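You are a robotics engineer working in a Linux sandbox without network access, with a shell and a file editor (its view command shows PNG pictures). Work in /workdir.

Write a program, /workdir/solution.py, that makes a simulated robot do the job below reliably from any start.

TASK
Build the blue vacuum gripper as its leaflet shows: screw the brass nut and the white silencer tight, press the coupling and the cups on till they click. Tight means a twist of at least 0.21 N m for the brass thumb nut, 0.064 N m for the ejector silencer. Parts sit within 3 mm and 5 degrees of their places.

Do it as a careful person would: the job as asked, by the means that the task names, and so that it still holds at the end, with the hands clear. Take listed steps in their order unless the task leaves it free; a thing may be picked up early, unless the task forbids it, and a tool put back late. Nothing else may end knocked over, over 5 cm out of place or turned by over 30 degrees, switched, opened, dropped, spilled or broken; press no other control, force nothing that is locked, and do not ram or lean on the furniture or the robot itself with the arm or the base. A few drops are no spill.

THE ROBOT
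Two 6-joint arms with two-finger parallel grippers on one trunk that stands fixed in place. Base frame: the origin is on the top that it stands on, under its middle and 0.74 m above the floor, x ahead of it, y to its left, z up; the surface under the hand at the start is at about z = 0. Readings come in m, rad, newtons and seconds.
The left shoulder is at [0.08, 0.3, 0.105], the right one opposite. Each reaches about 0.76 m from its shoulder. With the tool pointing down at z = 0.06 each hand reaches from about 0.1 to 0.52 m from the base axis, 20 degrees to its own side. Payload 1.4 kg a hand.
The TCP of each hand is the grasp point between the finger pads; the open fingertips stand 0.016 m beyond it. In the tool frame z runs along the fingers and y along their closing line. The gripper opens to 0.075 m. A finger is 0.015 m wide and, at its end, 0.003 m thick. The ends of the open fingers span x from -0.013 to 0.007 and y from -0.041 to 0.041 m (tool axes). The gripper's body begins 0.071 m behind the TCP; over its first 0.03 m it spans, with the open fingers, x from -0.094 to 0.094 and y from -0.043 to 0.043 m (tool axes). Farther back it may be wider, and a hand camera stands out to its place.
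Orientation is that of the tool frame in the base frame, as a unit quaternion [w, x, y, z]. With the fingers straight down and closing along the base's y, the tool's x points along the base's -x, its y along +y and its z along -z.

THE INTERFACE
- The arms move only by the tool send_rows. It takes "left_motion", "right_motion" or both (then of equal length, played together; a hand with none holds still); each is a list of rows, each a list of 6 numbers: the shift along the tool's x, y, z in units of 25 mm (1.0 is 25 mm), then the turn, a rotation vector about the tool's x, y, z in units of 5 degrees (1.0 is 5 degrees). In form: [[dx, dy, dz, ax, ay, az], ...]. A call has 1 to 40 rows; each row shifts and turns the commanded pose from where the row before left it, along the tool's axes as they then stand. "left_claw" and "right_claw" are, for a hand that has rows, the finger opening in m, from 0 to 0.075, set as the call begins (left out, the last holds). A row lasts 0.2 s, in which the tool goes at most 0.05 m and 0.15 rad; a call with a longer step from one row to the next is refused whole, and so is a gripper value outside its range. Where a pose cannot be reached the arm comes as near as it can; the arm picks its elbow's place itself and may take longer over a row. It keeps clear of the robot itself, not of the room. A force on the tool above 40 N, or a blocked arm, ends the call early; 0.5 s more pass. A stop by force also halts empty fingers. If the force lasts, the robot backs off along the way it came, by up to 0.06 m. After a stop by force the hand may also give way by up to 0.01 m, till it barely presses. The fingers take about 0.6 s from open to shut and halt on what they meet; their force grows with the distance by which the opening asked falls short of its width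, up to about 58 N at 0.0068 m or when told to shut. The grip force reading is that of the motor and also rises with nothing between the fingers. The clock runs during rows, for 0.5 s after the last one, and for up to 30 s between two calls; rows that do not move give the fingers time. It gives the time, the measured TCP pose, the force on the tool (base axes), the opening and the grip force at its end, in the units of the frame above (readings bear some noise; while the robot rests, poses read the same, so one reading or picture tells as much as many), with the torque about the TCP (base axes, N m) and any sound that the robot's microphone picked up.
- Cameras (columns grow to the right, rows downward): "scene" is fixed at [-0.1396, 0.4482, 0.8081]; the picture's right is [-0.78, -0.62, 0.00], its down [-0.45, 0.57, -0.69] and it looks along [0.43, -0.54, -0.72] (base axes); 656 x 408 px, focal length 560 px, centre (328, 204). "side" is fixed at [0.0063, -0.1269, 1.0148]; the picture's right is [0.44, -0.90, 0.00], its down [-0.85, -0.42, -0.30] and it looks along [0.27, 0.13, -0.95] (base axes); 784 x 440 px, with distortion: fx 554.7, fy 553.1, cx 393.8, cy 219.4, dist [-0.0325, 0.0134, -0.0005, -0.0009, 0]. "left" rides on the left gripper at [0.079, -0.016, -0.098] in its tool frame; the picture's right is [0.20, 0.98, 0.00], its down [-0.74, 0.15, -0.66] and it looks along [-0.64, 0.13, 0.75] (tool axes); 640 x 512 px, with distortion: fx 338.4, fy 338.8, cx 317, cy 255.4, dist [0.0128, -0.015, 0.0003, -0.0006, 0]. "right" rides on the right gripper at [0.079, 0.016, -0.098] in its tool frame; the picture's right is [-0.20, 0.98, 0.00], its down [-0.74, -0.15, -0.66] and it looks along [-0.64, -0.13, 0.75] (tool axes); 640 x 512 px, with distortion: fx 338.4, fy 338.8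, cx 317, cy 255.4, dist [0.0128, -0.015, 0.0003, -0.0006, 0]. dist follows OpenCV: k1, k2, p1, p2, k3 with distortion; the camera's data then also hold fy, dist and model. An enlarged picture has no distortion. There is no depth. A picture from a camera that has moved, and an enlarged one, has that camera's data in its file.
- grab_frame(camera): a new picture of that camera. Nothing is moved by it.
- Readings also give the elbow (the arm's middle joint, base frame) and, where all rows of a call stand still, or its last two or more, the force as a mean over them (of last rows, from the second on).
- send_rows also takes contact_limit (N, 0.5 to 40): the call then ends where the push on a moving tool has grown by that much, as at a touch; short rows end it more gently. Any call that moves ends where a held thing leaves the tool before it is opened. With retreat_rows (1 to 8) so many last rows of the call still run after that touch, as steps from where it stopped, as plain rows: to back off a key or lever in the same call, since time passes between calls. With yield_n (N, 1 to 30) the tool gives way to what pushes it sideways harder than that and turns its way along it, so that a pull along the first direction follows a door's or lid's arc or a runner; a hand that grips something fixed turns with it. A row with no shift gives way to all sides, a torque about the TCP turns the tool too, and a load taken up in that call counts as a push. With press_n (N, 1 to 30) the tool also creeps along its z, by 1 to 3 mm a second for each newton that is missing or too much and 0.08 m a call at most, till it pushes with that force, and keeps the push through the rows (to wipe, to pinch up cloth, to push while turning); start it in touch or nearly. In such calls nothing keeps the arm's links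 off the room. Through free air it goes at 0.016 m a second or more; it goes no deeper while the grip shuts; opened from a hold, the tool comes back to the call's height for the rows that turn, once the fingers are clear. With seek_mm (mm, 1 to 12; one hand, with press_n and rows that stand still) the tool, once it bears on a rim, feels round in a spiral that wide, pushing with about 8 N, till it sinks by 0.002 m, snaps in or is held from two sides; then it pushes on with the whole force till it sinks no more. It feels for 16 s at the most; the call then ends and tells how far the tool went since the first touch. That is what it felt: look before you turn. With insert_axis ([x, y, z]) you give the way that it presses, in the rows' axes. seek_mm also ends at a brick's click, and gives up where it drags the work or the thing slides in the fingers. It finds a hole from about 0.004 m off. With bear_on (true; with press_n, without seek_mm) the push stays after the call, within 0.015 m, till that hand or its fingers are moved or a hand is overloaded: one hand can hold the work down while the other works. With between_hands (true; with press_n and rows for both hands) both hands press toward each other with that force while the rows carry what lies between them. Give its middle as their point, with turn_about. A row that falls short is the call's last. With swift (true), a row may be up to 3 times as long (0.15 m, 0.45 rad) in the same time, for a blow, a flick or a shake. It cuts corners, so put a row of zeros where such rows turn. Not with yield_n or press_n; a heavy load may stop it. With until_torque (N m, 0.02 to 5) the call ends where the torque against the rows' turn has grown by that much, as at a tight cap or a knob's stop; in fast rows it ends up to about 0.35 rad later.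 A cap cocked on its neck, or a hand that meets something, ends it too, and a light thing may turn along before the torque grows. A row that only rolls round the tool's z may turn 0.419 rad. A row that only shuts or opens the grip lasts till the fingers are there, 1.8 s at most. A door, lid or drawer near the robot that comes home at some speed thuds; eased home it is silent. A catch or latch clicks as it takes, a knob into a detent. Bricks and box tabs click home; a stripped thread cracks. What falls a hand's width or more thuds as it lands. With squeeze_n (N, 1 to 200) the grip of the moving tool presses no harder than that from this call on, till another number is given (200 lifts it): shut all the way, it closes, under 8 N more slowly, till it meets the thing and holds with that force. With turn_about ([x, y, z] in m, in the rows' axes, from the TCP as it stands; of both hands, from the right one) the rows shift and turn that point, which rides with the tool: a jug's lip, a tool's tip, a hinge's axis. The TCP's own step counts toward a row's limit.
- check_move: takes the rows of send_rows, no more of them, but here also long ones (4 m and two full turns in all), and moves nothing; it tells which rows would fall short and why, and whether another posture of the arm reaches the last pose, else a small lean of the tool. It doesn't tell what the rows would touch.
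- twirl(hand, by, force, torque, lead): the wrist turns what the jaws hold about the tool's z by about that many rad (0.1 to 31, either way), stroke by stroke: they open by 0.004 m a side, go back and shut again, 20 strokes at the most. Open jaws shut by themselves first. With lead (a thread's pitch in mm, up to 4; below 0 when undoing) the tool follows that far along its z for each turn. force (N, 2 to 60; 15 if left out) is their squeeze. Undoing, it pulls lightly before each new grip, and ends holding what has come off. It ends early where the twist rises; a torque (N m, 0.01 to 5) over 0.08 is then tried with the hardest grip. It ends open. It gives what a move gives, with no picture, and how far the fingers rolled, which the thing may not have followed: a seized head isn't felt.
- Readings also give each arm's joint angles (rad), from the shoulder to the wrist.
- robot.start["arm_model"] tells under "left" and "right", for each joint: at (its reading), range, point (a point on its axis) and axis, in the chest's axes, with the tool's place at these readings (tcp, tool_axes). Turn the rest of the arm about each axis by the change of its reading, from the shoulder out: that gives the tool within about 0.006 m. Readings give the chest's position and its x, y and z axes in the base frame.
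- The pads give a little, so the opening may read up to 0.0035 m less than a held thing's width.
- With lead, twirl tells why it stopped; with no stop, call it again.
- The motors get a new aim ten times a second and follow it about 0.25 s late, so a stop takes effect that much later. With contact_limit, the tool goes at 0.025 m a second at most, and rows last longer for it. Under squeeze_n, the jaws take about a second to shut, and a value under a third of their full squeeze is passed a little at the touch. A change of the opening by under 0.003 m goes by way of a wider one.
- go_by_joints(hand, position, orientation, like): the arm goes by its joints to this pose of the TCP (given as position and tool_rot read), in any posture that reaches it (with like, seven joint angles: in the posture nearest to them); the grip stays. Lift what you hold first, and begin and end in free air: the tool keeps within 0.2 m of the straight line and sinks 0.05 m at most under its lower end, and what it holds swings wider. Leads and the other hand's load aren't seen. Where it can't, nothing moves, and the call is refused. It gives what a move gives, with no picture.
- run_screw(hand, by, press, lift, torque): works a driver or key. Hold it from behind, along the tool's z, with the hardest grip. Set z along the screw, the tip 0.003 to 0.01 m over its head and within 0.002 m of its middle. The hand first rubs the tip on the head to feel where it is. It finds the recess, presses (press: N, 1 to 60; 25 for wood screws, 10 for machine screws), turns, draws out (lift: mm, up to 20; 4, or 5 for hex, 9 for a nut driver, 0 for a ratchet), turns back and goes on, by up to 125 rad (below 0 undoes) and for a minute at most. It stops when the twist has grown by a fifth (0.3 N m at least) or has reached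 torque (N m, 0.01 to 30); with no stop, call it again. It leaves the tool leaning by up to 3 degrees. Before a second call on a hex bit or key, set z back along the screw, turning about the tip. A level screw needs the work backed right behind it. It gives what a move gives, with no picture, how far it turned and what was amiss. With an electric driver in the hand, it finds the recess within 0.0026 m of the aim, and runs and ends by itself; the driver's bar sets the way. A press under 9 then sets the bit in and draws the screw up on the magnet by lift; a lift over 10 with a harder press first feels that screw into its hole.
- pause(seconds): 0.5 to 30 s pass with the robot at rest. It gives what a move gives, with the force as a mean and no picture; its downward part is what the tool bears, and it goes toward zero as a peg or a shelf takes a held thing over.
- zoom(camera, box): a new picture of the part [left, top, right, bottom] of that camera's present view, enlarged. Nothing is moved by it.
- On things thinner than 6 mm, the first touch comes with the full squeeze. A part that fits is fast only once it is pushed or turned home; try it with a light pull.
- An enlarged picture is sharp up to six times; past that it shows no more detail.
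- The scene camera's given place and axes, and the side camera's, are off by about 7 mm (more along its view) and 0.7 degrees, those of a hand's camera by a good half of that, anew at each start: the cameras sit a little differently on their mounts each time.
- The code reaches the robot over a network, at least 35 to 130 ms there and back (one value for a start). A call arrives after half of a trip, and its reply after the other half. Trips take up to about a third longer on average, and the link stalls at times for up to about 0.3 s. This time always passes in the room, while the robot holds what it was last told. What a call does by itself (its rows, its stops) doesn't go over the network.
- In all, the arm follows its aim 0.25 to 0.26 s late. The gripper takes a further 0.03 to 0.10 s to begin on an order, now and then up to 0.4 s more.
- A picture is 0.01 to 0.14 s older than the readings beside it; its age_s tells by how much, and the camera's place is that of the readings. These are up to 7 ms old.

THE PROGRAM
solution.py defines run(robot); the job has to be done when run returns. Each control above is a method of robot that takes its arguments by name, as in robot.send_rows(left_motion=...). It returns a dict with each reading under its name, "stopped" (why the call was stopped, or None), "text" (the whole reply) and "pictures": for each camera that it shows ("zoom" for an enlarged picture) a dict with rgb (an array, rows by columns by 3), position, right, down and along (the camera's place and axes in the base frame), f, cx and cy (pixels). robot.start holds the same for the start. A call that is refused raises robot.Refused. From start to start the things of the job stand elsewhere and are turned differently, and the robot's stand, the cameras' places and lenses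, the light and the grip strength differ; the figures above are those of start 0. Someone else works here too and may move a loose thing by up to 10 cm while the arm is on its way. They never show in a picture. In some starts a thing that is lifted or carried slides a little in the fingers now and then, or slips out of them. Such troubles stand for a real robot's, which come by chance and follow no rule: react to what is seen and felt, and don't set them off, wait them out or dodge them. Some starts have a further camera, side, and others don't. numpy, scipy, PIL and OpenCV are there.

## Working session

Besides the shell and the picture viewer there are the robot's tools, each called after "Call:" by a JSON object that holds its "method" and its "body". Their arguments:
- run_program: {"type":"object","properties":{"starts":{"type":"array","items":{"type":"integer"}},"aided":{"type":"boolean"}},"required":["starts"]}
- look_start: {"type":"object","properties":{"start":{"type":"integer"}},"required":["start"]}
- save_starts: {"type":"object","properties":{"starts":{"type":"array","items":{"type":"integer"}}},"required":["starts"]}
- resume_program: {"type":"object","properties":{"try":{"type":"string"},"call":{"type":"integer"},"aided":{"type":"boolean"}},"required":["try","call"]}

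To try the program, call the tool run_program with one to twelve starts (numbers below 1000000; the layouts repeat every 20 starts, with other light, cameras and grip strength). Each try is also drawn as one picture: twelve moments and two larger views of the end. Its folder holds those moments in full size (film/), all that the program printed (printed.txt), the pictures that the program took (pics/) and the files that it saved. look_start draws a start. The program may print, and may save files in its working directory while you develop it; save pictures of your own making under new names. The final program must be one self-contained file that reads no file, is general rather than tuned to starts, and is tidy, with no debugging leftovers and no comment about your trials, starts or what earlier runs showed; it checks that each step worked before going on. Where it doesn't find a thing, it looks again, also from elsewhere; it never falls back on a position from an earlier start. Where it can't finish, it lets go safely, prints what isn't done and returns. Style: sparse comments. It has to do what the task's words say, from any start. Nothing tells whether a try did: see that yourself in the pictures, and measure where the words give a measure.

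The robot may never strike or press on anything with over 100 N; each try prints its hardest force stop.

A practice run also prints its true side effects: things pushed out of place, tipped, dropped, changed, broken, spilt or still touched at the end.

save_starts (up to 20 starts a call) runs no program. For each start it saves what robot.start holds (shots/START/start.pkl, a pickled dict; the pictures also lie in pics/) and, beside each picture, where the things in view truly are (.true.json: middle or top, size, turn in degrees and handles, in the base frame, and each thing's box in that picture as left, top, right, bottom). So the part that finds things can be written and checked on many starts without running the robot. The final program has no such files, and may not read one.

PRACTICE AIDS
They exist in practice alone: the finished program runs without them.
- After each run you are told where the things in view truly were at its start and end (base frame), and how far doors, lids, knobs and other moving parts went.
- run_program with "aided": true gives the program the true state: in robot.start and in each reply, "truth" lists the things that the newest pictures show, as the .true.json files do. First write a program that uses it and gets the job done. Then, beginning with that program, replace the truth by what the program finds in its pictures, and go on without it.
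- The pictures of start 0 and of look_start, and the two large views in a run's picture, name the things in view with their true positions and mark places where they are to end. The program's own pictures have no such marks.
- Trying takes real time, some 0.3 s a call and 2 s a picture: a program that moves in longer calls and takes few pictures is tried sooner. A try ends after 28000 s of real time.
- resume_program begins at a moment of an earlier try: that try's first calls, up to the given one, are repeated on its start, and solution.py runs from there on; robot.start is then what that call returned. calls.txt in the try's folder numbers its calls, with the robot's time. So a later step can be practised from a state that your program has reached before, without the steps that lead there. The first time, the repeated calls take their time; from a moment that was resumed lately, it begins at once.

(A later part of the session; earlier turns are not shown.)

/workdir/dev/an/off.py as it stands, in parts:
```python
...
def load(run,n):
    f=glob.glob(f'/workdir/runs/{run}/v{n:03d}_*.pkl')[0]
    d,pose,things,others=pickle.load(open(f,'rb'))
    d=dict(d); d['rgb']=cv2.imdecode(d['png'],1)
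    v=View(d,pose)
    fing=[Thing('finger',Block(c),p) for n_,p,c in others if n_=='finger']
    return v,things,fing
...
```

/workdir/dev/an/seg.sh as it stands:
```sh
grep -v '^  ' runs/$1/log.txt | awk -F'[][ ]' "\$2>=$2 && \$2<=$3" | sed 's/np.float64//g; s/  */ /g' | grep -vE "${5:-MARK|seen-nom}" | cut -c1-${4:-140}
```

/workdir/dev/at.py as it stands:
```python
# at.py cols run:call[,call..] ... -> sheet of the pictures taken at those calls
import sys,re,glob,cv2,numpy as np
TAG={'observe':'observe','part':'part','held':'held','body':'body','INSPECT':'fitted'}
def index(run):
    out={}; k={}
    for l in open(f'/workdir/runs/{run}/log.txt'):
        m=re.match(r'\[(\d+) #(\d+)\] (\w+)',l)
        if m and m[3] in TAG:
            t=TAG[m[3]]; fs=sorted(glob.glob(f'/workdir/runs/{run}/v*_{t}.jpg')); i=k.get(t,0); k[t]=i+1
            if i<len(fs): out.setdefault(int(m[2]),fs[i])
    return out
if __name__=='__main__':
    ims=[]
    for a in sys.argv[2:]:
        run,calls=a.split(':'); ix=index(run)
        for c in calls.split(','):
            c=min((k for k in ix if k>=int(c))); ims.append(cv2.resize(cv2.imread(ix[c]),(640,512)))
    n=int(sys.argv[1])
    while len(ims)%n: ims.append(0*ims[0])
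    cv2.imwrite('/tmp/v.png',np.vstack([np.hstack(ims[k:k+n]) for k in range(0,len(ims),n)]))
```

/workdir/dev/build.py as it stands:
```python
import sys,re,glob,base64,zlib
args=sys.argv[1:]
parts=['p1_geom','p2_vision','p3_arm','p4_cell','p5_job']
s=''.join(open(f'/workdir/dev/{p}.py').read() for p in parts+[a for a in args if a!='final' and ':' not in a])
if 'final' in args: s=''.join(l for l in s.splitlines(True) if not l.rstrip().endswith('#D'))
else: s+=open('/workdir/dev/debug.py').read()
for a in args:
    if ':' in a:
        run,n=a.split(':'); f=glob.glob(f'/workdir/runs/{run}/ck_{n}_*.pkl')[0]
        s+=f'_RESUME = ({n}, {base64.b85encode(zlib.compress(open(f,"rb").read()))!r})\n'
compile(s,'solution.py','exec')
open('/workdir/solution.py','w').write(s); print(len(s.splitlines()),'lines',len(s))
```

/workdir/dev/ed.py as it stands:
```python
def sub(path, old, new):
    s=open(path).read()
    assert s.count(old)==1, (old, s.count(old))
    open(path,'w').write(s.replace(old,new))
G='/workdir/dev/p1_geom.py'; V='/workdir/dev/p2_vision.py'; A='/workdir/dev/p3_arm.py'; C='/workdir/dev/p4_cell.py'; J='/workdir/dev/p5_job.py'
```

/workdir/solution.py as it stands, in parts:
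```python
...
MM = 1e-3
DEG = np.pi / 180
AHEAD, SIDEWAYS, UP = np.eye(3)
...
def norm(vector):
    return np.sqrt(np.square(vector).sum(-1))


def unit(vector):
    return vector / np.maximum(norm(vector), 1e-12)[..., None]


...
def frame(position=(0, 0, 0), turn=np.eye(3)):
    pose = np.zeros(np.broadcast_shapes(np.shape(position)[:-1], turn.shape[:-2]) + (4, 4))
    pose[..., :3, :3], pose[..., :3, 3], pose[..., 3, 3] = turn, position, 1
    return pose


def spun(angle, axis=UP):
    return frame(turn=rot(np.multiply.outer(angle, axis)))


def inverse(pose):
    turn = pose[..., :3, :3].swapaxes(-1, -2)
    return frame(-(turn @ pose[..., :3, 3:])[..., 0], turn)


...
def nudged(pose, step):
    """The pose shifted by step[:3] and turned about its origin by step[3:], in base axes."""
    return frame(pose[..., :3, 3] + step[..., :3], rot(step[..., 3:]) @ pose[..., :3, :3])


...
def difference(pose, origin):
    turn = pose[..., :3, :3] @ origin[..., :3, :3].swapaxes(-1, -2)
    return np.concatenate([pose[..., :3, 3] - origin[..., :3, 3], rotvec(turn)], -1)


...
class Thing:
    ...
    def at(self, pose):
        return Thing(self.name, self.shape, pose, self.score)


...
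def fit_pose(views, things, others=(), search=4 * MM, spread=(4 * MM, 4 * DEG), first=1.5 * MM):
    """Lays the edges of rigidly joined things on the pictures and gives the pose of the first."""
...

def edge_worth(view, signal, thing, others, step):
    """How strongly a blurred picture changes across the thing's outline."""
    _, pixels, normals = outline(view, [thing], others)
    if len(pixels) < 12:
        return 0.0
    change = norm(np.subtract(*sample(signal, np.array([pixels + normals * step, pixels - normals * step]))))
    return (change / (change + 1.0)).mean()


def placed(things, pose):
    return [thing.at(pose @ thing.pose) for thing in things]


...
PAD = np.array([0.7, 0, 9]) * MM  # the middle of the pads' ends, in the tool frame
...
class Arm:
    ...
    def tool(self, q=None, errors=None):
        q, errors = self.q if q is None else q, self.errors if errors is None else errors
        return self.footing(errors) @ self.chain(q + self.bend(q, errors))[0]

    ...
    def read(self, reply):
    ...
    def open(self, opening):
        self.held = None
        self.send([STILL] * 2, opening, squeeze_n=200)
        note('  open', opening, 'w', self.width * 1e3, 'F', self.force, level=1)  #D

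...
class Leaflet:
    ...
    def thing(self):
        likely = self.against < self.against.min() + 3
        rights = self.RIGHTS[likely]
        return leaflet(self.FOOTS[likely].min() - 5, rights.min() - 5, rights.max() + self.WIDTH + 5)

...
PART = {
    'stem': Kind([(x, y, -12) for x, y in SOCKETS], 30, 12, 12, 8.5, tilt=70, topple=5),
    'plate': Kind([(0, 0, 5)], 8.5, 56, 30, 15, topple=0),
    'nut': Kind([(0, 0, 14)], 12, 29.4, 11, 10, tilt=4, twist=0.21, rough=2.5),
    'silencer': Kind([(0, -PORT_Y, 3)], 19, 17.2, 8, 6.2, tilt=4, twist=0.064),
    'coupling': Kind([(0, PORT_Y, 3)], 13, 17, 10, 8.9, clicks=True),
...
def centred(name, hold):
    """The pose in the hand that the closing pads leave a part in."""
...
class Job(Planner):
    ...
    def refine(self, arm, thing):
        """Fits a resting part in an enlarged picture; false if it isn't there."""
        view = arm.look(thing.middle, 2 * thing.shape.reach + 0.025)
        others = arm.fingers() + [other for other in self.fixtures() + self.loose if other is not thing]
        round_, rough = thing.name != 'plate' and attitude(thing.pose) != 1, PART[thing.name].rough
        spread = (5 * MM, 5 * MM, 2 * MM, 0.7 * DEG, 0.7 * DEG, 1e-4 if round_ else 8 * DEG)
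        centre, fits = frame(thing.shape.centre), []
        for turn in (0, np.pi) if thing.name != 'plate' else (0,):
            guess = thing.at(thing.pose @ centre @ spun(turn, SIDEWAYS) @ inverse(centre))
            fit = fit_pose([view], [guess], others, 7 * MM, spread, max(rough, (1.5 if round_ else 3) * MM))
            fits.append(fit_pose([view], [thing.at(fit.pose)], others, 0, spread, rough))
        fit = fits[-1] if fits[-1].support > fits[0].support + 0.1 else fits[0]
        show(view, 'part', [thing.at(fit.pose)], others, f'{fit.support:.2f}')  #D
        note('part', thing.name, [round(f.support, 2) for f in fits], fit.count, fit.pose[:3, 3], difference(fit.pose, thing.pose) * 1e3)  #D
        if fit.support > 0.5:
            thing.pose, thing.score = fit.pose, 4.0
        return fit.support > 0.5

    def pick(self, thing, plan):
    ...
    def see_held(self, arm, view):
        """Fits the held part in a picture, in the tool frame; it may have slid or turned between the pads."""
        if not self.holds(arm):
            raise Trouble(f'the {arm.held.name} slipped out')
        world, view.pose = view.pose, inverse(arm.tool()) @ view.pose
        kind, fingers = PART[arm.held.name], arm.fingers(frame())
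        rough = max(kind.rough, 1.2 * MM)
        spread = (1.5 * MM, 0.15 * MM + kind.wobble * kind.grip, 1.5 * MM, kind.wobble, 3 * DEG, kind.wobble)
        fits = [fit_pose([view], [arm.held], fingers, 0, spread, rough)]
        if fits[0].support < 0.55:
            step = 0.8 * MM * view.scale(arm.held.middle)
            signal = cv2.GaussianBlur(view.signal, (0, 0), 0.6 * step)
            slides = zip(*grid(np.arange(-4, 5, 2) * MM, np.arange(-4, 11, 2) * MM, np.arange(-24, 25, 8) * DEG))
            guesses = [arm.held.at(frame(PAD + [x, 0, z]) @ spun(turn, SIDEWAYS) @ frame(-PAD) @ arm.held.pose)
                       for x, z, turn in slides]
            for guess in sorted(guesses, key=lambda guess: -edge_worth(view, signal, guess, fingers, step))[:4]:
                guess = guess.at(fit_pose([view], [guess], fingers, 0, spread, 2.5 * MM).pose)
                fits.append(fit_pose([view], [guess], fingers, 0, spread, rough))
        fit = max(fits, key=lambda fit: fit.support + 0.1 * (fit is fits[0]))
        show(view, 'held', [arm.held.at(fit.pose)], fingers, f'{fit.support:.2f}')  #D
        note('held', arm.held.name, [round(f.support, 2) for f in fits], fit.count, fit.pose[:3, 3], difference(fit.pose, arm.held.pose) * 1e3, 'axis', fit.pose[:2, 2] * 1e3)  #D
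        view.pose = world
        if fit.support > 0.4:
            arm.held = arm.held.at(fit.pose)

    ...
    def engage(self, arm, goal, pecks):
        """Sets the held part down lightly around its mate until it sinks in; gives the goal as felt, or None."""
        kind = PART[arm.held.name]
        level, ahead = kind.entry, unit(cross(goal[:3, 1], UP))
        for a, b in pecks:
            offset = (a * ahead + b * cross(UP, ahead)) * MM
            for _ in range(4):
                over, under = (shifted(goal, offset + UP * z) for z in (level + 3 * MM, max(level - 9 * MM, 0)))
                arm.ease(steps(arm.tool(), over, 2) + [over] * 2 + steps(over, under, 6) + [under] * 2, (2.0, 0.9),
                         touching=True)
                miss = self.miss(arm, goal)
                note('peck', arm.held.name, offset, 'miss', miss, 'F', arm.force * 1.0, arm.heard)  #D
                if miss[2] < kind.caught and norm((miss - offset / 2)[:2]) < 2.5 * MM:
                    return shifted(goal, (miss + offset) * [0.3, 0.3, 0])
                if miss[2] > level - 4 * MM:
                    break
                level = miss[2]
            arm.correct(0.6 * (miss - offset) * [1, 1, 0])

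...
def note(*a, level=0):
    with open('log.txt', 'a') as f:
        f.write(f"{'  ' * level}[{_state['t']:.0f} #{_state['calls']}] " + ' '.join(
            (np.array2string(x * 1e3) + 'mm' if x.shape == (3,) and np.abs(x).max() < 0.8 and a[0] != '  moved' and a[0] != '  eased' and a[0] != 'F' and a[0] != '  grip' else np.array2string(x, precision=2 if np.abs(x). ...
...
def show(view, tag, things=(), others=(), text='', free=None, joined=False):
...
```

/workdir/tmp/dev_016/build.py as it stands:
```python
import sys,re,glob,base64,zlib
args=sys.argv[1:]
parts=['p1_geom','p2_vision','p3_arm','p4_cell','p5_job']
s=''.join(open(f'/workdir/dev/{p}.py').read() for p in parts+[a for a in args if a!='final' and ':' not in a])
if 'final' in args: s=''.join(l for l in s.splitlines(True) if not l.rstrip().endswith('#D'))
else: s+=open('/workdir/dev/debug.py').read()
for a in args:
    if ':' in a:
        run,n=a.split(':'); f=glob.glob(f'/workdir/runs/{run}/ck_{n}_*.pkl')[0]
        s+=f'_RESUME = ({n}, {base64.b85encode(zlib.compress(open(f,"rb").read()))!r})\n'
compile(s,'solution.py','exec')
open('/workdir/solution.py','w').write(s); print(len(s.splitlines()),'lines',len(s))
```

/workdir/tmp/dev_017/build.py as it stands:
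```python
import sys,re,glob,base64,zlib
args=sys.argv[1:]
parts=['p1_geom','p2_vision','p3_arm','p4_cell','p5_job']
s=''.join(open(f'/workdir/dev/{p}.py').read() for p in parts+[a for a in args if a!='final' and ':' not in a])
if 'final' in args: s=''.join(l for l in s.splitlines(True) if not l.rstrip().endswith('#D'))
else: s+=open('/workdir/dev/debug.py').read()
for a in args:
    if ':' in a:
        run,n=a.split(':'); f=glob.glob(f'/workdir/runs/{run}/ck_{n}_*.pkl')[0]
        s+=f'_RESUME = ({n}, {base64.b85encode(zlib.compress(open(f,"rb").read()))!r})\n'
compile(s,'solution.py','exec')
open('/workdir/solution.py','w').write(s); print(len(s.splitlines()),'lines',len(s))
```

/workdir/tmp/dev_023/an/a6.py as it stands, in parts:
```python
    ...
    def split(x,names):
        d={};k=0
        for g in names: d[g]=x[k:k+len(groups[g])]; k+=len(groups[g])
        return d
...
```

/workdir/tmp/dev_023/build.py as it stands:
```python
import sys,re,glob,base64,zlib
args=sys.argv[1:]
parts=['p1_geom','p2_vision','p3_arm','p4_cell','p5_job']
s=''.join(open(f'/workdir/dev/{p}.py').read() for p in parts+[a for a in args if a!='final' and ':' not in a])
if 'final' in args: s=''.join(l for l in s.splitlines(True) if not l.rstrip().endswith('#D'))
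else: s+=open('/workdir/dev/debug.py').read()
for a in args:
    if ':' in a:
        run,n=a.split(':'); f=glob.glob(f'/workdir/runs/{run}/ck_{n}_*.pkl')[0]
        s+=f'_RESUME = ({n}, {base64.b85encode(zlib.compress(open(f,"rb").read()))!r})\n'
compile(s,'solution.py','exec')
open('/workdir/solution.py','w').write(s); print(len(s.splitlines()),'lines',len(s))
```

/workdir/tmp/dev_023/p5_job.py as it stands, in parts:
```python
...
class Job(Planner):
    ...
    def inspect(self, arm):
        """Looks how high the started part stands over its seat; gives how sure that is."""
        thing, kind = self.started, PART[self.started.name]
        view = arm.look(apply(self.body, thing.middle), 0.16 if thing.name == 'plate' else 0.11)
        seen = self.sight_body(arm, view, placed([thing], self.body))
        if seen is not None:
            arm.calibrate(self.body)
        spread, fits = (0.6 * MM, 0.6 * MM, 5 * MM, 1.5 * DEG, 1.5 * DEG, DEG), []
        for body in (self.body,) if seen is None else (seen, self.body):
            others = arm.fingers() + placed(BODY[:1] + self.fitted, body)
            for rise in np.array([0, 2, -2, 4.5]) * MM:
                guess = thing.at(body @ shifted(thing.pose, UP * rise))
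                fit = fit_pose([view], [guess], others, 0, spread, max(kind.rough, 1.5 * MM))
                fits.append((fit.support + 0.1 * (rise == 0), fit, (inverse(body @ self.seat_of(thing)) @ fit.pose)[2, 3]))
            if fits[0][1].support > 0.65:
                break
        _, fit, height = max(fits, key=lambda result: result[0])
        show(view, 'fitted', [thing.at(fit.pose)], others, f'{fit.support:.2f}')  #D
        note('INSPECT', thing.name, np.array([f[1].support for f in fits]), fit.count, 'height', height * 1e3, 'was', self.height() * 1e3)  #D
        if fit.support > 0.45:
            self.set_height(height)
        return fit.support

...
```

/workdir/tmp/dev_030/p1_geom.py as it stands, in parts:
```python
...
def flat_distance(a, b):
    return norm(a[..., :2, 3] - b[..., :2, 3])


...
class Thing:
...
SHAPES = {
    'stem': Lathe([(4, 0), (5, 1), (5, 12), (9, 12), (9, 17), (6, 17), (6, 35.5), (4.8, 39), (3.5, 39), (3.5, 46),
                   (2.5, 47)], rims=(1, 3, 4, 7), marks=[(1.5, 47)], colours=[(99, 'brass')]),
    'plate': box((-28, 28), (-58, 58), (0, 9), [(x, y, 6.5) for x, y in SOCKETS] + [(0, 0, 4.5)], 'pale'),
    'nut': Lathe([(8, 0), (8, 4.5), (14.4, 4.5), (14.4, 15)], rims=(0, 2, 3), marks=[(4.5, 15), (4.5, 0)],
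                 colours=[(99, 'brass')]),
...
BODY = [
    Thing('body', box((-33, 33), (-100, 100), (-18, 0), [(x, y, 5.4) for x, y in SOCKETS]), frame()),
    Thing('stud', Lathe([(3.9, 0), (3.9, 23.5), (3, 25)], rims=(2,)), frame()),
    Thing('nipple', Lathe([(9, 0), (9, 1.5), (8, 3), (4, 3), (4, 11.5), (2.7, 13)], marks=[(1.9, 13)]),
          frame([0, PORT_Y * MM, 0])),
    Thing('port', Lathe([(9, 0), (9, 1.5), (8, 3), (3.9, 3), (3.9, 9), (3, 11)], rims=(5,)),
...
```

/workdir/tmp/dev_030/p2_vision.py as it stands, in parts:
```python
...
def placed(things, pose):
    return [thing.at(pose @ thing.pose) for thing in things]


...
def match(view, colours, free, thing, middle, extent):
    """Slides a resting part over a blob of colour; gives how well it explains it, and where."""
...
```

```bash
cd /workdir && cat > /tmp/e.py <<'E'
exec(open('/workdir/dev/ed.py').read())
s=open(J).read()
a=s.index("        world, view.pose = view.pose, inverse(arm.tool()) @ view.pose"); b=s.index("        show(view, 'held'")
s=s[:a]+'''        world, view.pose = view.pose, inverse(arm.tool()) @ view.pose
        held, kind, fingers = arm.held, PART[arm.held.name], arm.fingers(frame())
        rough, away = max(kind.rough, 1.2 * MM), unit((held.middle - view.eye) * [1, 0, 1])
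        spread = (1.5 * MM, 0.15 * MM + kind.wobble * kind.grip, 1.5 * MM, kind.wobble, 3 * DEG, kind.wobble)

        def worth(fit):
            slide = np.square(difference(fit.pose, held.pose) / np.repeat([3 * MM, 3 * DEG], 3)).sum()
            return fit.support - 0.2 * slide / (1 + slide)

        fits = [fit_pose([view], [held], fingers, 0, spread, rough)]
        for depth, turn in product((0, 4, -4), (0, 6, -6, 12, -12, 18, -18, 25, -25)):
            pose = frame(PAD + away * depth * MM) @ spun(turn * DEG, SIDEWAYS) @ frame(-PAD) @ held.pose
            pose = centred(held.name, fit_pose([view], [held.at(pose)], fingers, 8 * MM, spread, 2 * MM).pose)
            fits.append(fit_pose([view], [held.at(pose)], fingers, 0, spread, rough))
            if max(map(worth, fits)) > 0.65:
                break
        fit = max(fits, key=worth)
'''+s[b:]
s=s.replace("note('held', arm.held.name, [round(f.support, 2) for f in fits],","note('held', arm.held.name, [round(float(f.support), 2) for f in fits[:2] + [fit]], len(fits),")
s=s.replace('''        if fit.support > 0.4:
            arm.held = arm.held.at(fit.pose)''','''        if fit.support > 0.45:
            arm.held = held.at(fit.pose)''')
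a=s.index("        centre, fits = frame(thing.shape.centre), []"); b=s.index("        show(view, 'part'")
s=s[:a]+'''        centre, fits = frame(thing.shape.centre), []
        for yaw in (0,) if round_ else (0, 7, -7):
            for flip in (0,) if thing.name == 'plate' else (0, 1):
                pose = thing.pose @ centre @ spun(flip * np.pi, SIDEWAYS)
                guess = thing.at(nudged(pose, np.r_[0, 0, 0, UP * yaw * DEG]) @ inverse(centre))
                fit = fit_pose([view], [guess], others, 7 * MM, spread, max(rough, (1.5 if round_ else 3) * MM))
                fit = fit_pose([view], [thing.at(fit.pose)], others, 0, spread, rough)
                fits.append((fit.support - 0.1 * flip, fit))
            worth, fit = max(fits, key=lambda result: result[0])
            if worth > 0.7:
                break
'''+s[b:]
s=s.replace("note('part', thing.name, [round(f.support, 2) for f in fits],","note('part', thing.name, [round(float(f.support), 2) for _, f in fits],")
s=s.replace("norm((miss - offset / 2)[:2]) < 2.5 * MM","norm((miss - offset / 2)[:2]) < 4 * MM")
open(J,'w').write(s)
s=open(V).read()
a=s.index("def edge_worth"); b=s.index("def placed")
open(V,'w').write(s[:a]+s[b:])
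E
python /tmp/e.py && python dev/build.py && python -c "
import ast;ast.parse(open('/workdir/solution.py').read())" && sh dev/an/seg.sh 030_start123 1000 1200 140 'MARK|seen-nom|observe' | head -70
```

```text
2051 lines 104471
[1000 #481] body right 0.98 64 [-0.1 -0.7 -0.5 -1.7 -3.6 -1.7]
[1000 #481] INSPECT cup [0.72 0.73 0.71 0.22] 80 height 0.287 was 0
[1000 #481] PLAN cup direct [336.4 151.6 12. ]mm left 4.7 tilt 10 None
[1009 #485] part cup [(0.88), (0.21)] 91 [339.6 150.1 1.9]mm [ 3.1 -1.5 1.9 4.3 -2.1 0. ]
[1018 #489] in tool [ 0.3 0.5 -1. -4.1 -0.7 -4.6]
[1021 #492] held cup [(0.27), (0.49), (0.63), (0.66), (0.48)] 41 [-7.6 -0.3 22.5]mm [ -5. -0.3 -4.3 -12.5 -414.2 -5.1] axis [554.6 -13.4]
[1021 #492] TROUBLE the cup cannot be fitted as it is held
[1028 #496] held cup [(0.66)] 41 [-7.6 -0.3 22.5]mm [ 0. -0. 0. 0.8 1.8 0.5] axis [553.1 -12.4]
[1034 #500] PLAN cup direct [349.9 143.5 12. ]mm left 5.2 tilt 10 None
[1039 #504] part cup [(0.55), (0.14)] 51 [350.2 149.6 -2.8]mm [ 0.2 6.1 -2.8 -0.3 -1.8 -0. ]
[1048 #508] in tool [-0.3 0.8 0.4 0.3 1.4 -2.1]
[1051 #511] held cup [(0.5), (0.76), (0.65), (0.52), (0.49)] 67 [ 0.2 -0.3 23.8]mm [ 2.9 -0.3 -4.4 25.4 12.7 4.5] axis [159.7 25.8]
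[1059 #515] held cup [(0.8)] 70 [ 0.4 -0.7 23.5]mm [ 0.2 -0.4 -0.3 10.6 -0.6 1.7] axis [160.3 36.5]
[1059 #515] body left 0.96 45 [ 0.2 2.8 -1.1 1.9 -2.3 -0.5]
[1059 #515] align cup [-1.8 -0.9 16.7 7. -1.7 -5.2]
[1062 #517] held cup [(0.73)] 64 [ 0.5 -0.6 23.4]mm [ 0.1 0.1 -0. -1.7 0.6 -0.2] axis [159.7 34.8]
[1062 #517] body left 0.98 45 [-0.3 1.2 -0.2 -2. -2.6 -2.3]
[1062 #517] align cup [-2.2 1.6 8.9 7.2 -1.3 0.3]
[1065 #518] peck cup [ 0. -0. 0.]mm miss [-0.4 -0.9 8.6]mm F [0.2 1.6 2.2] 
[1068 #519] peck cup [ 0. -0. 0.]mm miss [ 0. -0.1 8.8]mm F [ 0.2 -1.9 3.8] 
[1071 #520] peck cup [-1.2 -0. 0. ]mm miss [-2. -1. 8.8]mm F [ 0.1 -0.2 2.7] 
[1074 #521] peck cup [1.2 0. 0. ]mm miss [ 0.1 -0.4 8.7]mm F [-0.2 0.9 2.5] 
[1076 #523] held cup [(0.74)] 65 [ 0.6 -0.5 23.4]mm [ 0.1 0.1 -0. -2.3 0.1 -0.4] axis [159.7 32.4]
[1076 #523] body left 1 47 [-0.2 0.8 -0.3 -1.4 -3.3 -1.2]
[1076 #523] align cup [-3.3 1.8 14.3 -5.3 1.9 -0.4]
[1080 #524] peck cup [ 0. -0. 0.]mm miss [ 0.1 -0.3 8.9]mm F [ 0.2 -1.8 4. ] 
[1083 #525] peck cup [ 0.5 -0.4 0. ]mm miss [ 0.7 -0.7 8.8]mm F [-1. 1.3 3.3] 
[1086 #526] peck cup [-0.1 1. 0. ]mm miss [0.2 1.7 8.9]mm F [ 0.9 -5.1 6.2] 
[1089 #527] peck cup [-0.7 -1. 0. ]mm miss [-0.4 -1.4 8.8]mm F [0.5 1.4 2.7] 
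[1092 #528] peck cup [ 1.3 0.3 -0. ]mm miss [0.4 0.8 8.8]mm F [ 0.2 -1.5 5.2] 
[1094 #529] peck cup [-1.3 0.8 0. ]mm miss [-0.7 1.8 8.6]mm F [-0.6 -2.2 3.8] 
[1097 #530] peck cup [ 0.5 -1.6 0. ]mm miss [-0.7 -2.6 8.6]mm F [-1.2 -0.5 4.2] 
[1100 #531] peck cup [ 0.8 1.6 -0. ]mm miss [1.3 1.7 8.6]mm F [ 0.9 -2.9 3.9] 
[1103 #533] held cup [(0.74)] 65 [ 0.7 -0.4 23.4]mm [ 0.1 0.1 -0. -2. 2.2 -0.2] axis [157.5 30.5]
[1103 #533] body left 1 46 [-0.3 0.3 0. -1. -2.4 -2.1]
[1103 #533] align cup [-3.1 3.3 10.8 5.1 0.9 -2.4]
[1106 #534] peck cup [-1.8 -0.7 0. ]mm miss [-0.1 -1.2 8.5]mm F [ 0.1 -1.8 4.4] 
[1109 #535] peck cup [ 1.9 -0.7 0. ]mm miss [ 0.9 -1. 8.6]mm F [-0.4 0.2 2.9] 
[1112 #536] peck cup [-1. 1.9 0. ]mm miss [-0.4 1.2 8.9]mm F [ 0.4 -2.2 2.9] 
[1115 #537] peck cup [-0.6 -2.2 0. ]mm miss [-0.9 -2.2 8.7]mm F [ 0.1 -0.3 4. ] 
[1118 #538] peck cup [ 2. 1.2 -0. ]mm miss [ 2.9 -0.7 7.4]mm F [ 0.9 -4. 2.8] 
[1121 #539] peck cup [-2.4 0.5 0. ]mm miss [-1.2 3.1 8.6]mm F [-0.2 -0.4 2. ] 
[1124 #540] peck cup [ 1.5 -2. 0. ]mm miss [-0.6 -3. 8.8]mm F [ 1.8 -2.6 4.8] 
[1126 #542] held cup [(0.73)] 64 [ 0.6 -0.4 23.4]mm [-0.02 -0. 0.03 0.06 -0.88 -0.02] axis [158.4 30.5]
[1126 #542] body left 1 46 [ 0.6 0.6 0.2 -1.3 -1.8 -0.4]
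[1126 #542] align cup [-4. 3.3 10.3 7.5 4.2 2.5]
[1130 #543] peck cup [ 0.3 2.6 -0. ]mm miss [-0.1 0.9 8.9]mm F [ 0.1 -1.8 3.8] 
[1132 #544] peck cup [-2. -1.8 0. ]mm miss [-1. -1.7 8.5]mm F [-0.4 1.2 4.1] 
[1135 #545] peck cup [ 2.8 -0. 0. ]mm miss [ 3.1 -0.9 5. ]mm F [ 0.5 -1.3 1.3] 
[1138 #546] peck cup [-2.1 2. 0. ]mm miss [ 1.5 -1.1 4. ]mm F [ 1.3 -4.2 0.5] 
[1141 #547] peck cup [-2.1 2. 0. ]mm miss [ 1.5 -1.1 2.5]mm F [ 0.7 -2.7 0.3] 
[1144 #548] peck cup [ 0.2 -3. 0. ]mm miss [-0.6 -0. 8.9]mm F [ 0.7 -3.1 4.3] 
[1147 #549] peck cup [ 1.9 2.4 -0. ]mm miss [1. 2.5 8.6]mm F [ 0.7 -5.8 3.3] 
[1150 #550] peck cup [-3.1 -0.5 0. ]mm miss [-3.4 1.1 8.6]mm F [ 0.1 -0.9 3.7] 
[1151 #551] TROUBLE the cup would not go into its place
[1156 #554] held cup [(0.97)] 87 [ 0.2 0.4 22.7]mm [ -0.4 0.8 -0.7 -33.2 6.1 -5.1] axis [152.5 -3.1]
[1163 #558] PLAN cup direct [ 142.5 -110.4 12. ]mm right 3.5 tilt 0 None
[1176 #563] part cup [(0.58), (0.17)] 65 [ 139. -110.8 0.5]mm [-3.5 -0.4 0.5 -9.9 2.1 -0. ]
[1186 #568] in tool [ 0.1 -0.2 -0.4 2. 0.1 -0. ]
[1189 #571] held cup [(0.96)] 81 [ 1. -0.2 27. ]mm [ 0.2 -0.2 -0.6 9.2 -16.5 -0. ] axis [15. 9.2]
[1195 #575] held cup [(0.88)] 75 [ 0.6 -0.3 27.6]mm [-0.4 -0.1 0.6 0.8 -1.7 -0. ] axis [16.7 10. ]
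[1195 #575] body right 0.9 38 [-0.2 -0.2 -0.3 -0.8 5.7 -1.2]
[1195 #575] align cup [ 0.3 -1.2 15.6 -0.8 4.9 1. ]
[1198 #577] held cup [(0.83)] 70 [ 0.6 -0.3 27.7]mm [-0.04 -0.01 0.08 -0.59 -0.49 -0.01] axis [17.2 9.4]
[1198 #577] body right 0.9 36 [-0.1 0.1 -0.5 0.5 5.4 1.3]
[1198 #577] align cup [-0.1 -1.1 13. 3.9 2.9 2.7]
```

```bash
cd /workdir && python dev/an/pecks.py 028 030; python dev/at.py 3 030_start123:515,523,542,554,492,511
```

```text
stem right 51 pecks [39  8  3  1] last mean [0.3 0.2 5.1] sd [0.5 0.5 1.2]
stem left 27 pecks [17  5  2  1  1  0  0  0  1] last mean [ 0.  -0.1  4.9] sd [0.8 0.8 2.1]
plate right 19 pecks [0 5 9 2 0 1 1 1] last mean [ 0.3 -0.4 12. ] sd [0.5 0.7 2. ]
nut right 19 pecks [14  4  0  0  1] last mean [0.4 0.4 7.1] sd [0.6 1.  0.7]
silencer right 19 pecks [18  1] last mean [0.5 0.7 3.5] sd [0.5 0.5 0.8]
coupling right 14 pecks [14] last mean [0.3 0.3 6.5] sd [0.5 0.4 0.4]
coupling left 5 pecks [5] last mean [ 0.6 -0.4  6.5] sd [0.5 0.5 0.2]
cup right 65 pecks [56  6  2  1] last mean [0.2 0.1 1.8] sd [0.4 0.4 1.1]
cup left 12 pecks [4 0 1 2 0 1 1 1 2] last mean [-0.3 -0.1  2.3] sd [1.3 0.9 2.1]
028_start101 cup left axis -10 n 7 [0.8 0.1 0.7] [ 1.2  0.1 -1.4]
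028_start105 cup left axis 0 n 8 [-1.5  0.4  1.8] [-1.1  1.2 -0.4]
028_start111 plate right axis 0 n 6 [ 0.2 -1.8 14.9] [-1.2  0.6  0.7]
028_start111 cup left axis 22 n 16 [-0.9 -2.2  2. ] [ 1.8 -1.1  0. ]
028_start37 cup left axis -10 n 6 [-1.1 -0.9  2.5] [-0.1  0.1 -0.7]
028_start38 stem left axis 10 n 20 [ 0.4 -0.2 11.6] None
030_start122 plate right axis 1 n 7 [ 0.2 -1.2 13.4] [ 0.4 -0.2  0.9]
030_start123 cup left axis 9 n 27 [-3.4  1.1  8.6] None
030_start126 nut right axis 0 n 5 [ 1.3 -0.1  7.8] None
030_start129 stem left axis -10 n 5 [0.4 0.3 5.3] [-0.1  1.1 -0.8]
030_start134 plate right axis -2 n 8 [ 0.4 -0.3  8.8] [-0.2 -0.   0.5]
```

View /tmp/v.png

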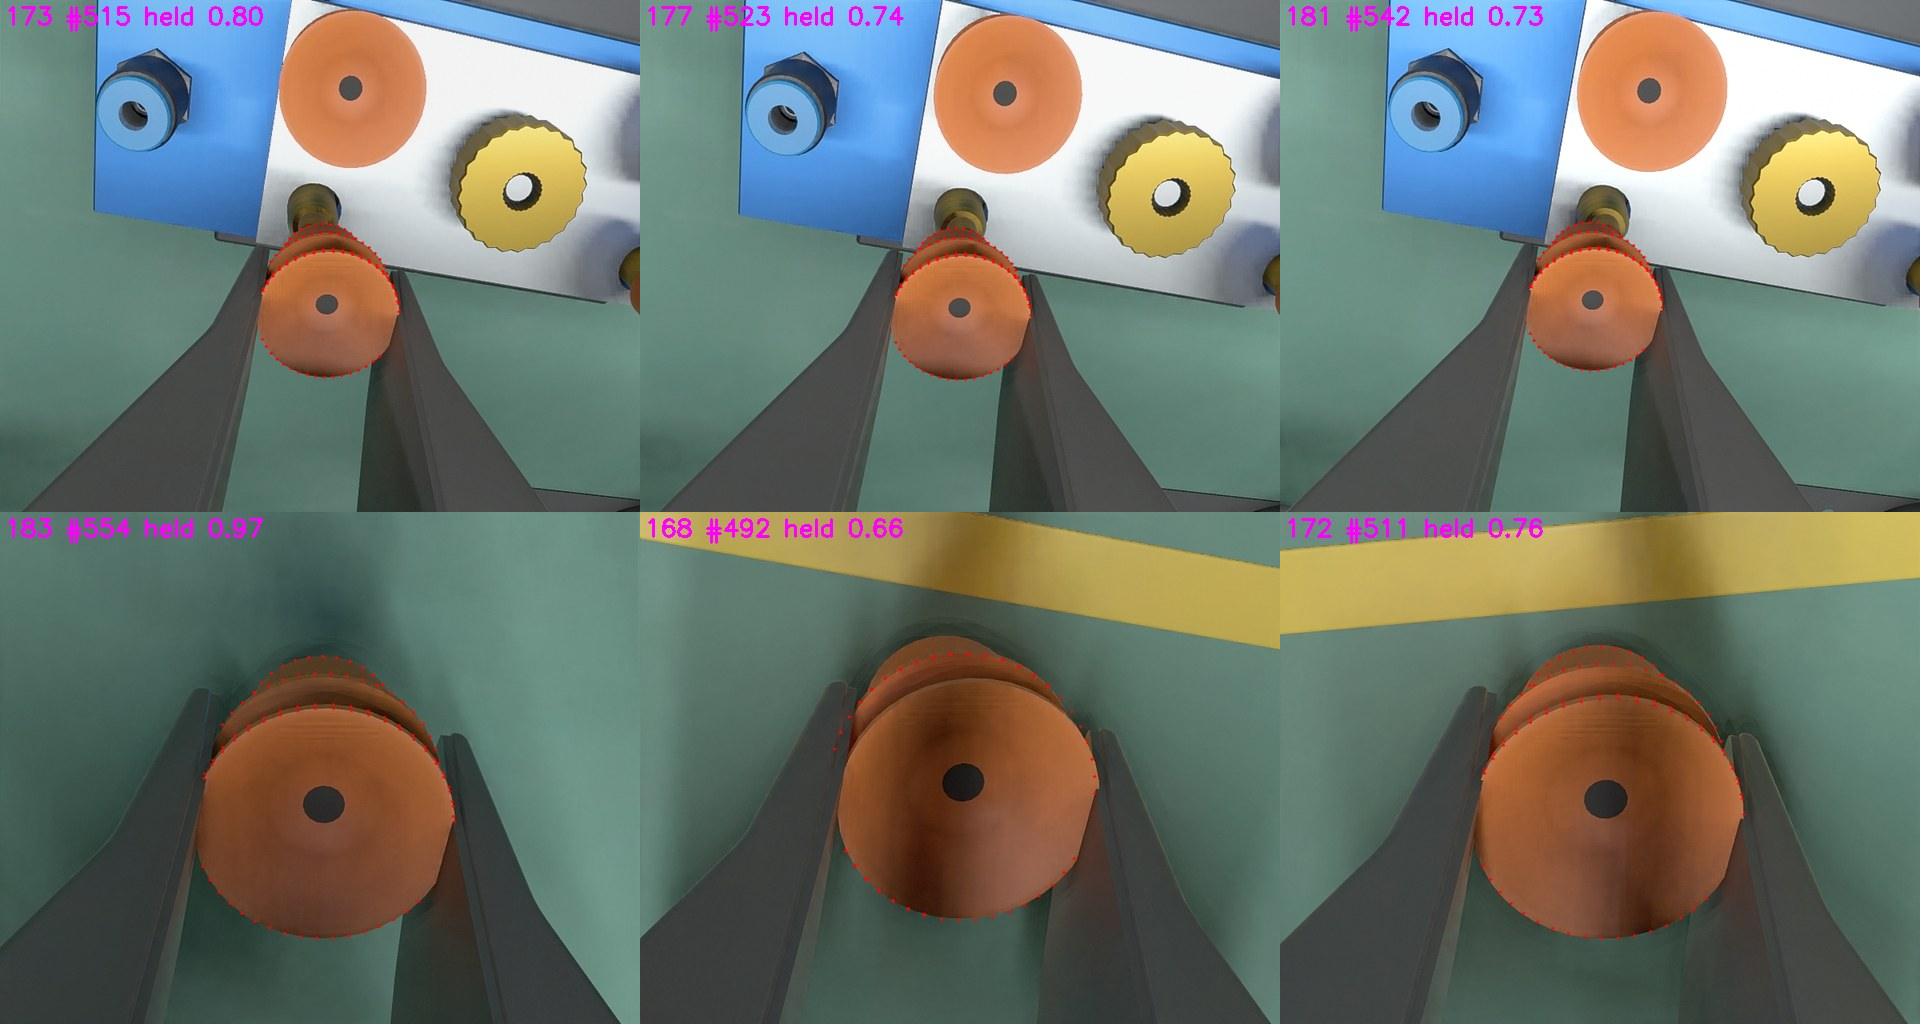

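```bash
cd /workdir && cat > dev/an/joint.py <<'E'
exec(open('/workdir/dev/an/off.py').read())
import re
def vec(s): return np.array([float(x) for x in s.split()])
rows=[]
for d in sorted(glob.glob('/workdir/runs/0[23][08]_*')):
    run=d.split('/')[-1]; bodies=sorted(glob.glob(d+'/v*_body.pkl')); k=-1; last=None; peck=None
    for l in open(d+'/log.txt'):
        m=re.match(r'\[(\d+) #(\d+)\] (\S+) (.*)',l)
        if not m: continue
        if m[3]=='body': k+=1; side=m[4].split()[0]; sn=None
        if m[3]=='seen-nominal': sn=vec(re.search(r'\[(.*?)\]',m[4])[1])
        if m[3]=='align': last=(k,side,sn); peck=None
        if m[3]=='peck': peck=(m[4].split()[0],vec(re.findall(r'\[(.*?)\]',m[4])[1]))
        if m[3] in('press','span') and peck and last[2] is not None:
            name,miss=peck; peck=None
            if name in('stem','plate'): continue
            f=bodies[last[0]]; dd,pose,things,others=pickle.load(open(f,'rb'))
            v,_,fing=load(run,int(f.split('/')[-1][1:4])); A=things[0][1]
            parts=[(n,p) for n,p,c in others if n!='finger']
            held=Thing(parts[0][0],SHAPES[parts[0][0]],parts[0][1]); fitted=[Thing(n,SHAPES[n],p) for n,p in parts[1:]]
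            pl=[t for t in fitted if t.name=='plate'][0]
            nom=pl.pose@frame(-5*MM*UP)
            if (nom[:3,0]@A[:3,0])<0: nom=nom@spun(np.pi)
            local=placed(fitted,inverse(nom))
            seat=min(PART[name].seats,key=lambda s:flat_distance(A@s,held.pose))@frame(UP*PART[name].entry)
            out=[]
            for use in (('plate',),('plate','nut','coupling','silencer','stem','cup'),('nut','coupling','silencer','stem','cup')):
                inn=[t for t in local if t.name in use]; oth=[held]+fing+placed([t for t in local if t.name not in use],nom)
                fit=fit_pose([v],placed(BODY+inn,nom),oth,5*MM,(5*MM,1.5*DEG),2.5*MM)
                fit=fit_pose([v],placed(BODY+inn,fit.pose),oth,0,(5*MM,2*DEG),1*MM)
                out.append(np.r_[((fit.pose-A)@seat)[:3,3]*1e3+last[2]/2,fit.support,fit.count])
            rows.append((run,name,last[1],miss,last[2],out))
pickle.dump(rows,open('/tmp/joint.pkl','wb'))
E
timeout 570 python dev/an/joint.py; cat > /tmp/t2.py <<'E'
import pickle,numpy as np
np.set_printoptions(precision=2,suppress=True,linewidth=200)
rows=pickle.load(open('/tmp/joint.pkl','rb'))
for key in (('cup','right'),('cup','left'),('nut','right'),('silencer','right'),('coupling','right'),('coupling','left')):
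    r=[x for x in rows if (x[1],x[2])==key]; miss=np.array([x[3][:2] for x in r]); sn=np.array([x[4][:2] for x in r])
    print(key,len(r),'rms miss',np.sqrt((miss**2).mean(0)),'sn rms',np.sqrt((sn**2).mean(0)))
    for k in range(3):
        o=np.array([x[5][k] for x in r]); print('   ',k,'delta rms',np.sqrt((o[:,:3]**2).mean(0)),'resid',np.sqrt(((miss-o[:,:2])**2).mean(0)),'corr',round(np.corrcoef(miss.ravel(),o[:,:2].ravel())[0,1],2),'sup',np.percentile(o[:,3],[0,10,50]),'n',np.percentile(o[:,4],[0,50]))
for x in rows:
    if x[1:3]==('cup','left'): print(x[0],x[3],x[4],x[5][1])
E
python /tmp/t2.py
```

```text
('cup', 'right') 64 rms miss [0.47 0.45] sn rms [0.37 0.52]
    0 delta rms [0.84 0.85 1.16] resid [1.01 0.91] corr 0.06 sup [0.49 0.65 0.8 ] n [44.  85.5]
    1 delta rms [0.38 0.4  0.69] resid [0.59 0.58] corr 0.07 sup [0.46 0.5  0.57] n [170. 266.]
    2 delta rms [0.35 0.4  0.73] resid [0.57 0.57] corr 0.08 sup [0.48 0.55 0.64] n [161. 244.]
('cup', 'left') 10 rms miss [0.98 0.88] sn rms [0.59 0.45]
    0 delta rms [0.68 0.77 0.92] resid [0.71 1.23] corr 0.32 sup [0.54 0.63 0.84] n [81.  99.5]
    1 delta rms [0.42 0.3  0.41] resid [1.02 1.01] corr -0.09 sup [0.49 0.5  0.58] n [161. 255.]
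    2 delta rms [0.45 0.35 0.54] resid [1.15 1.02] corr -0.18 sup [0.53 0.55 0.63] n [127. 250.]
('nut', 'right') 19 rms miss [0.71 1.07] sn rms [0.29 1.1 ]
    0 delta rms [0.63 1.06 1.4 ] resid [1.2  1.51] corr -0.02 sup [0.68 0.7  0.75] n [ 98. 125.]
    1 delta rms [0.38 0.95 1.08] resid [0.77 1.36] corr 0.24 sup [0.49 0.51 0.57] n [196. 218.]
    2 delta rms [0.33 0.96 0.87] resid [0.73 1.35] corr 0.28 sup [0.51 0.56 0.7 ] n [144. 190.]
('silencer', 'right') 19 rms miss [0.72 0.91] sn rms [0.4  0.43]
    0 delta rms [0.19 0.21 0.27] resid [0.81 0.91] corr -0.13 sup [0.77 0.78 0.86] n [61. 67.]
    1 delta rms [0.24 0.22 0.33] resid [0.81 0.9 ] corr -0.25 sup [0.66 0.7  0.79] n [61. 82.]
    2 delta rms [0.25 0.22 0.34] resid [0.82 0.9 ] corr -0.27 sup [0.81 0.82 0.87] n [60. 79.]
('coupling', 'right') 14 rms miss [0.54 0.51] sn rms [0.61 0.61]
    0 delta rms [0.69 0.83 1.38] resid [1.01 1.03] corr -0.29 sup [0.59 0.66 0.73] n [57. 71.]
    1 delta rms [0.33 0.48 0.54] resid [0.47 0.8 ] corr -0.03 sup [0.55 0.56 0.63] n [130.  144.5]
    2 delta rms [0.33 0.47 0.54] resid [0.47 0.79] corr -0.04 sup [0.59 0.7  0.76] n [101.  127.5]
('coupling', 'left') 5 rms miss [0.78 0.62] sn rms [0.87 0.44]
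    0 delta rms [0.57 0.63 1.37] resid [0.89 0.99] corr -0.17 sup [0.66 0.72 0.81] n [62. 83.]
    1 delta rms [0.48 0.29 0.18] resid [0.94 0.75] corr -0.18 sup [0.56 0.58 0.63] n [ 67. 156.]
    2 delta rms [0.5  0.24 0.36] resid [0.97 0.69] corr -0.15 sup [0.71 0.75 0.81] n [ 62. 140.]
028_start101 [0.8 0.1 0.7] [0.4 0.8 0.2] [  0.54   0.58  -0.39   0.5  241.  ]
028_start105 [-1.5  0.4  1.8] [ 1.   0.2 -0.1] [ -0.19  -0.32   0.39   0.61 193.  ]
028_start110 [-0.4  0.2  1.6] [-0.1  0.1 -0. ] [ -0.56   0.06   0.55   0.6  161.  ]
028_start110 [0.3 0.2 0.2] [ 0.  -0.   0.1] [ -0.27   0.05   0.77   0.54 259.  ]
028_start111 [-0.9 -2.2  2. ] [-0.8 -0.2  0.2] [ -0.27  -0.02   0.18   0.58 255.  ]
028_start37 [-1.1 -0.9  2.5] [ 0.3  0.2 -0.1] [  0.13   0.58   0.29   0.49 347.  ]
028_start57 [-0.3 -0.8  3. ] [-0.4  0.2 -0.7] [ -0.38   0.01   0.53   0.58 332.  ]
030_start122 [ 2.  -0.8  2.7] [-0.9 -0.1 -0.4] [ -0.43   0.21   0.17   0.6  396.  ]
030_start132 [-0.4  0.7  2. ] [-0.6 -1.  -0.2] [ -0.78  -0.21   0.15   0.6  181.  ]
030_start135 [-0.4 -0.   1.8] [0.5 0.5 0.3] [  0.2    0.23   0.08   0.51 255.  ]
```

```bash
cd /workdir && python dev/build.py && cp solution.py tmp/sol_031.py && rm -rf tmp/dev_031 && cp -r dev tmp/dev_031 && df -h /workdir | tail -1 && du -sh runs
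```

```text
2051 lines 104471
/dev/vda        252G  5.7G   76G   7% /
3.8G	runs
```

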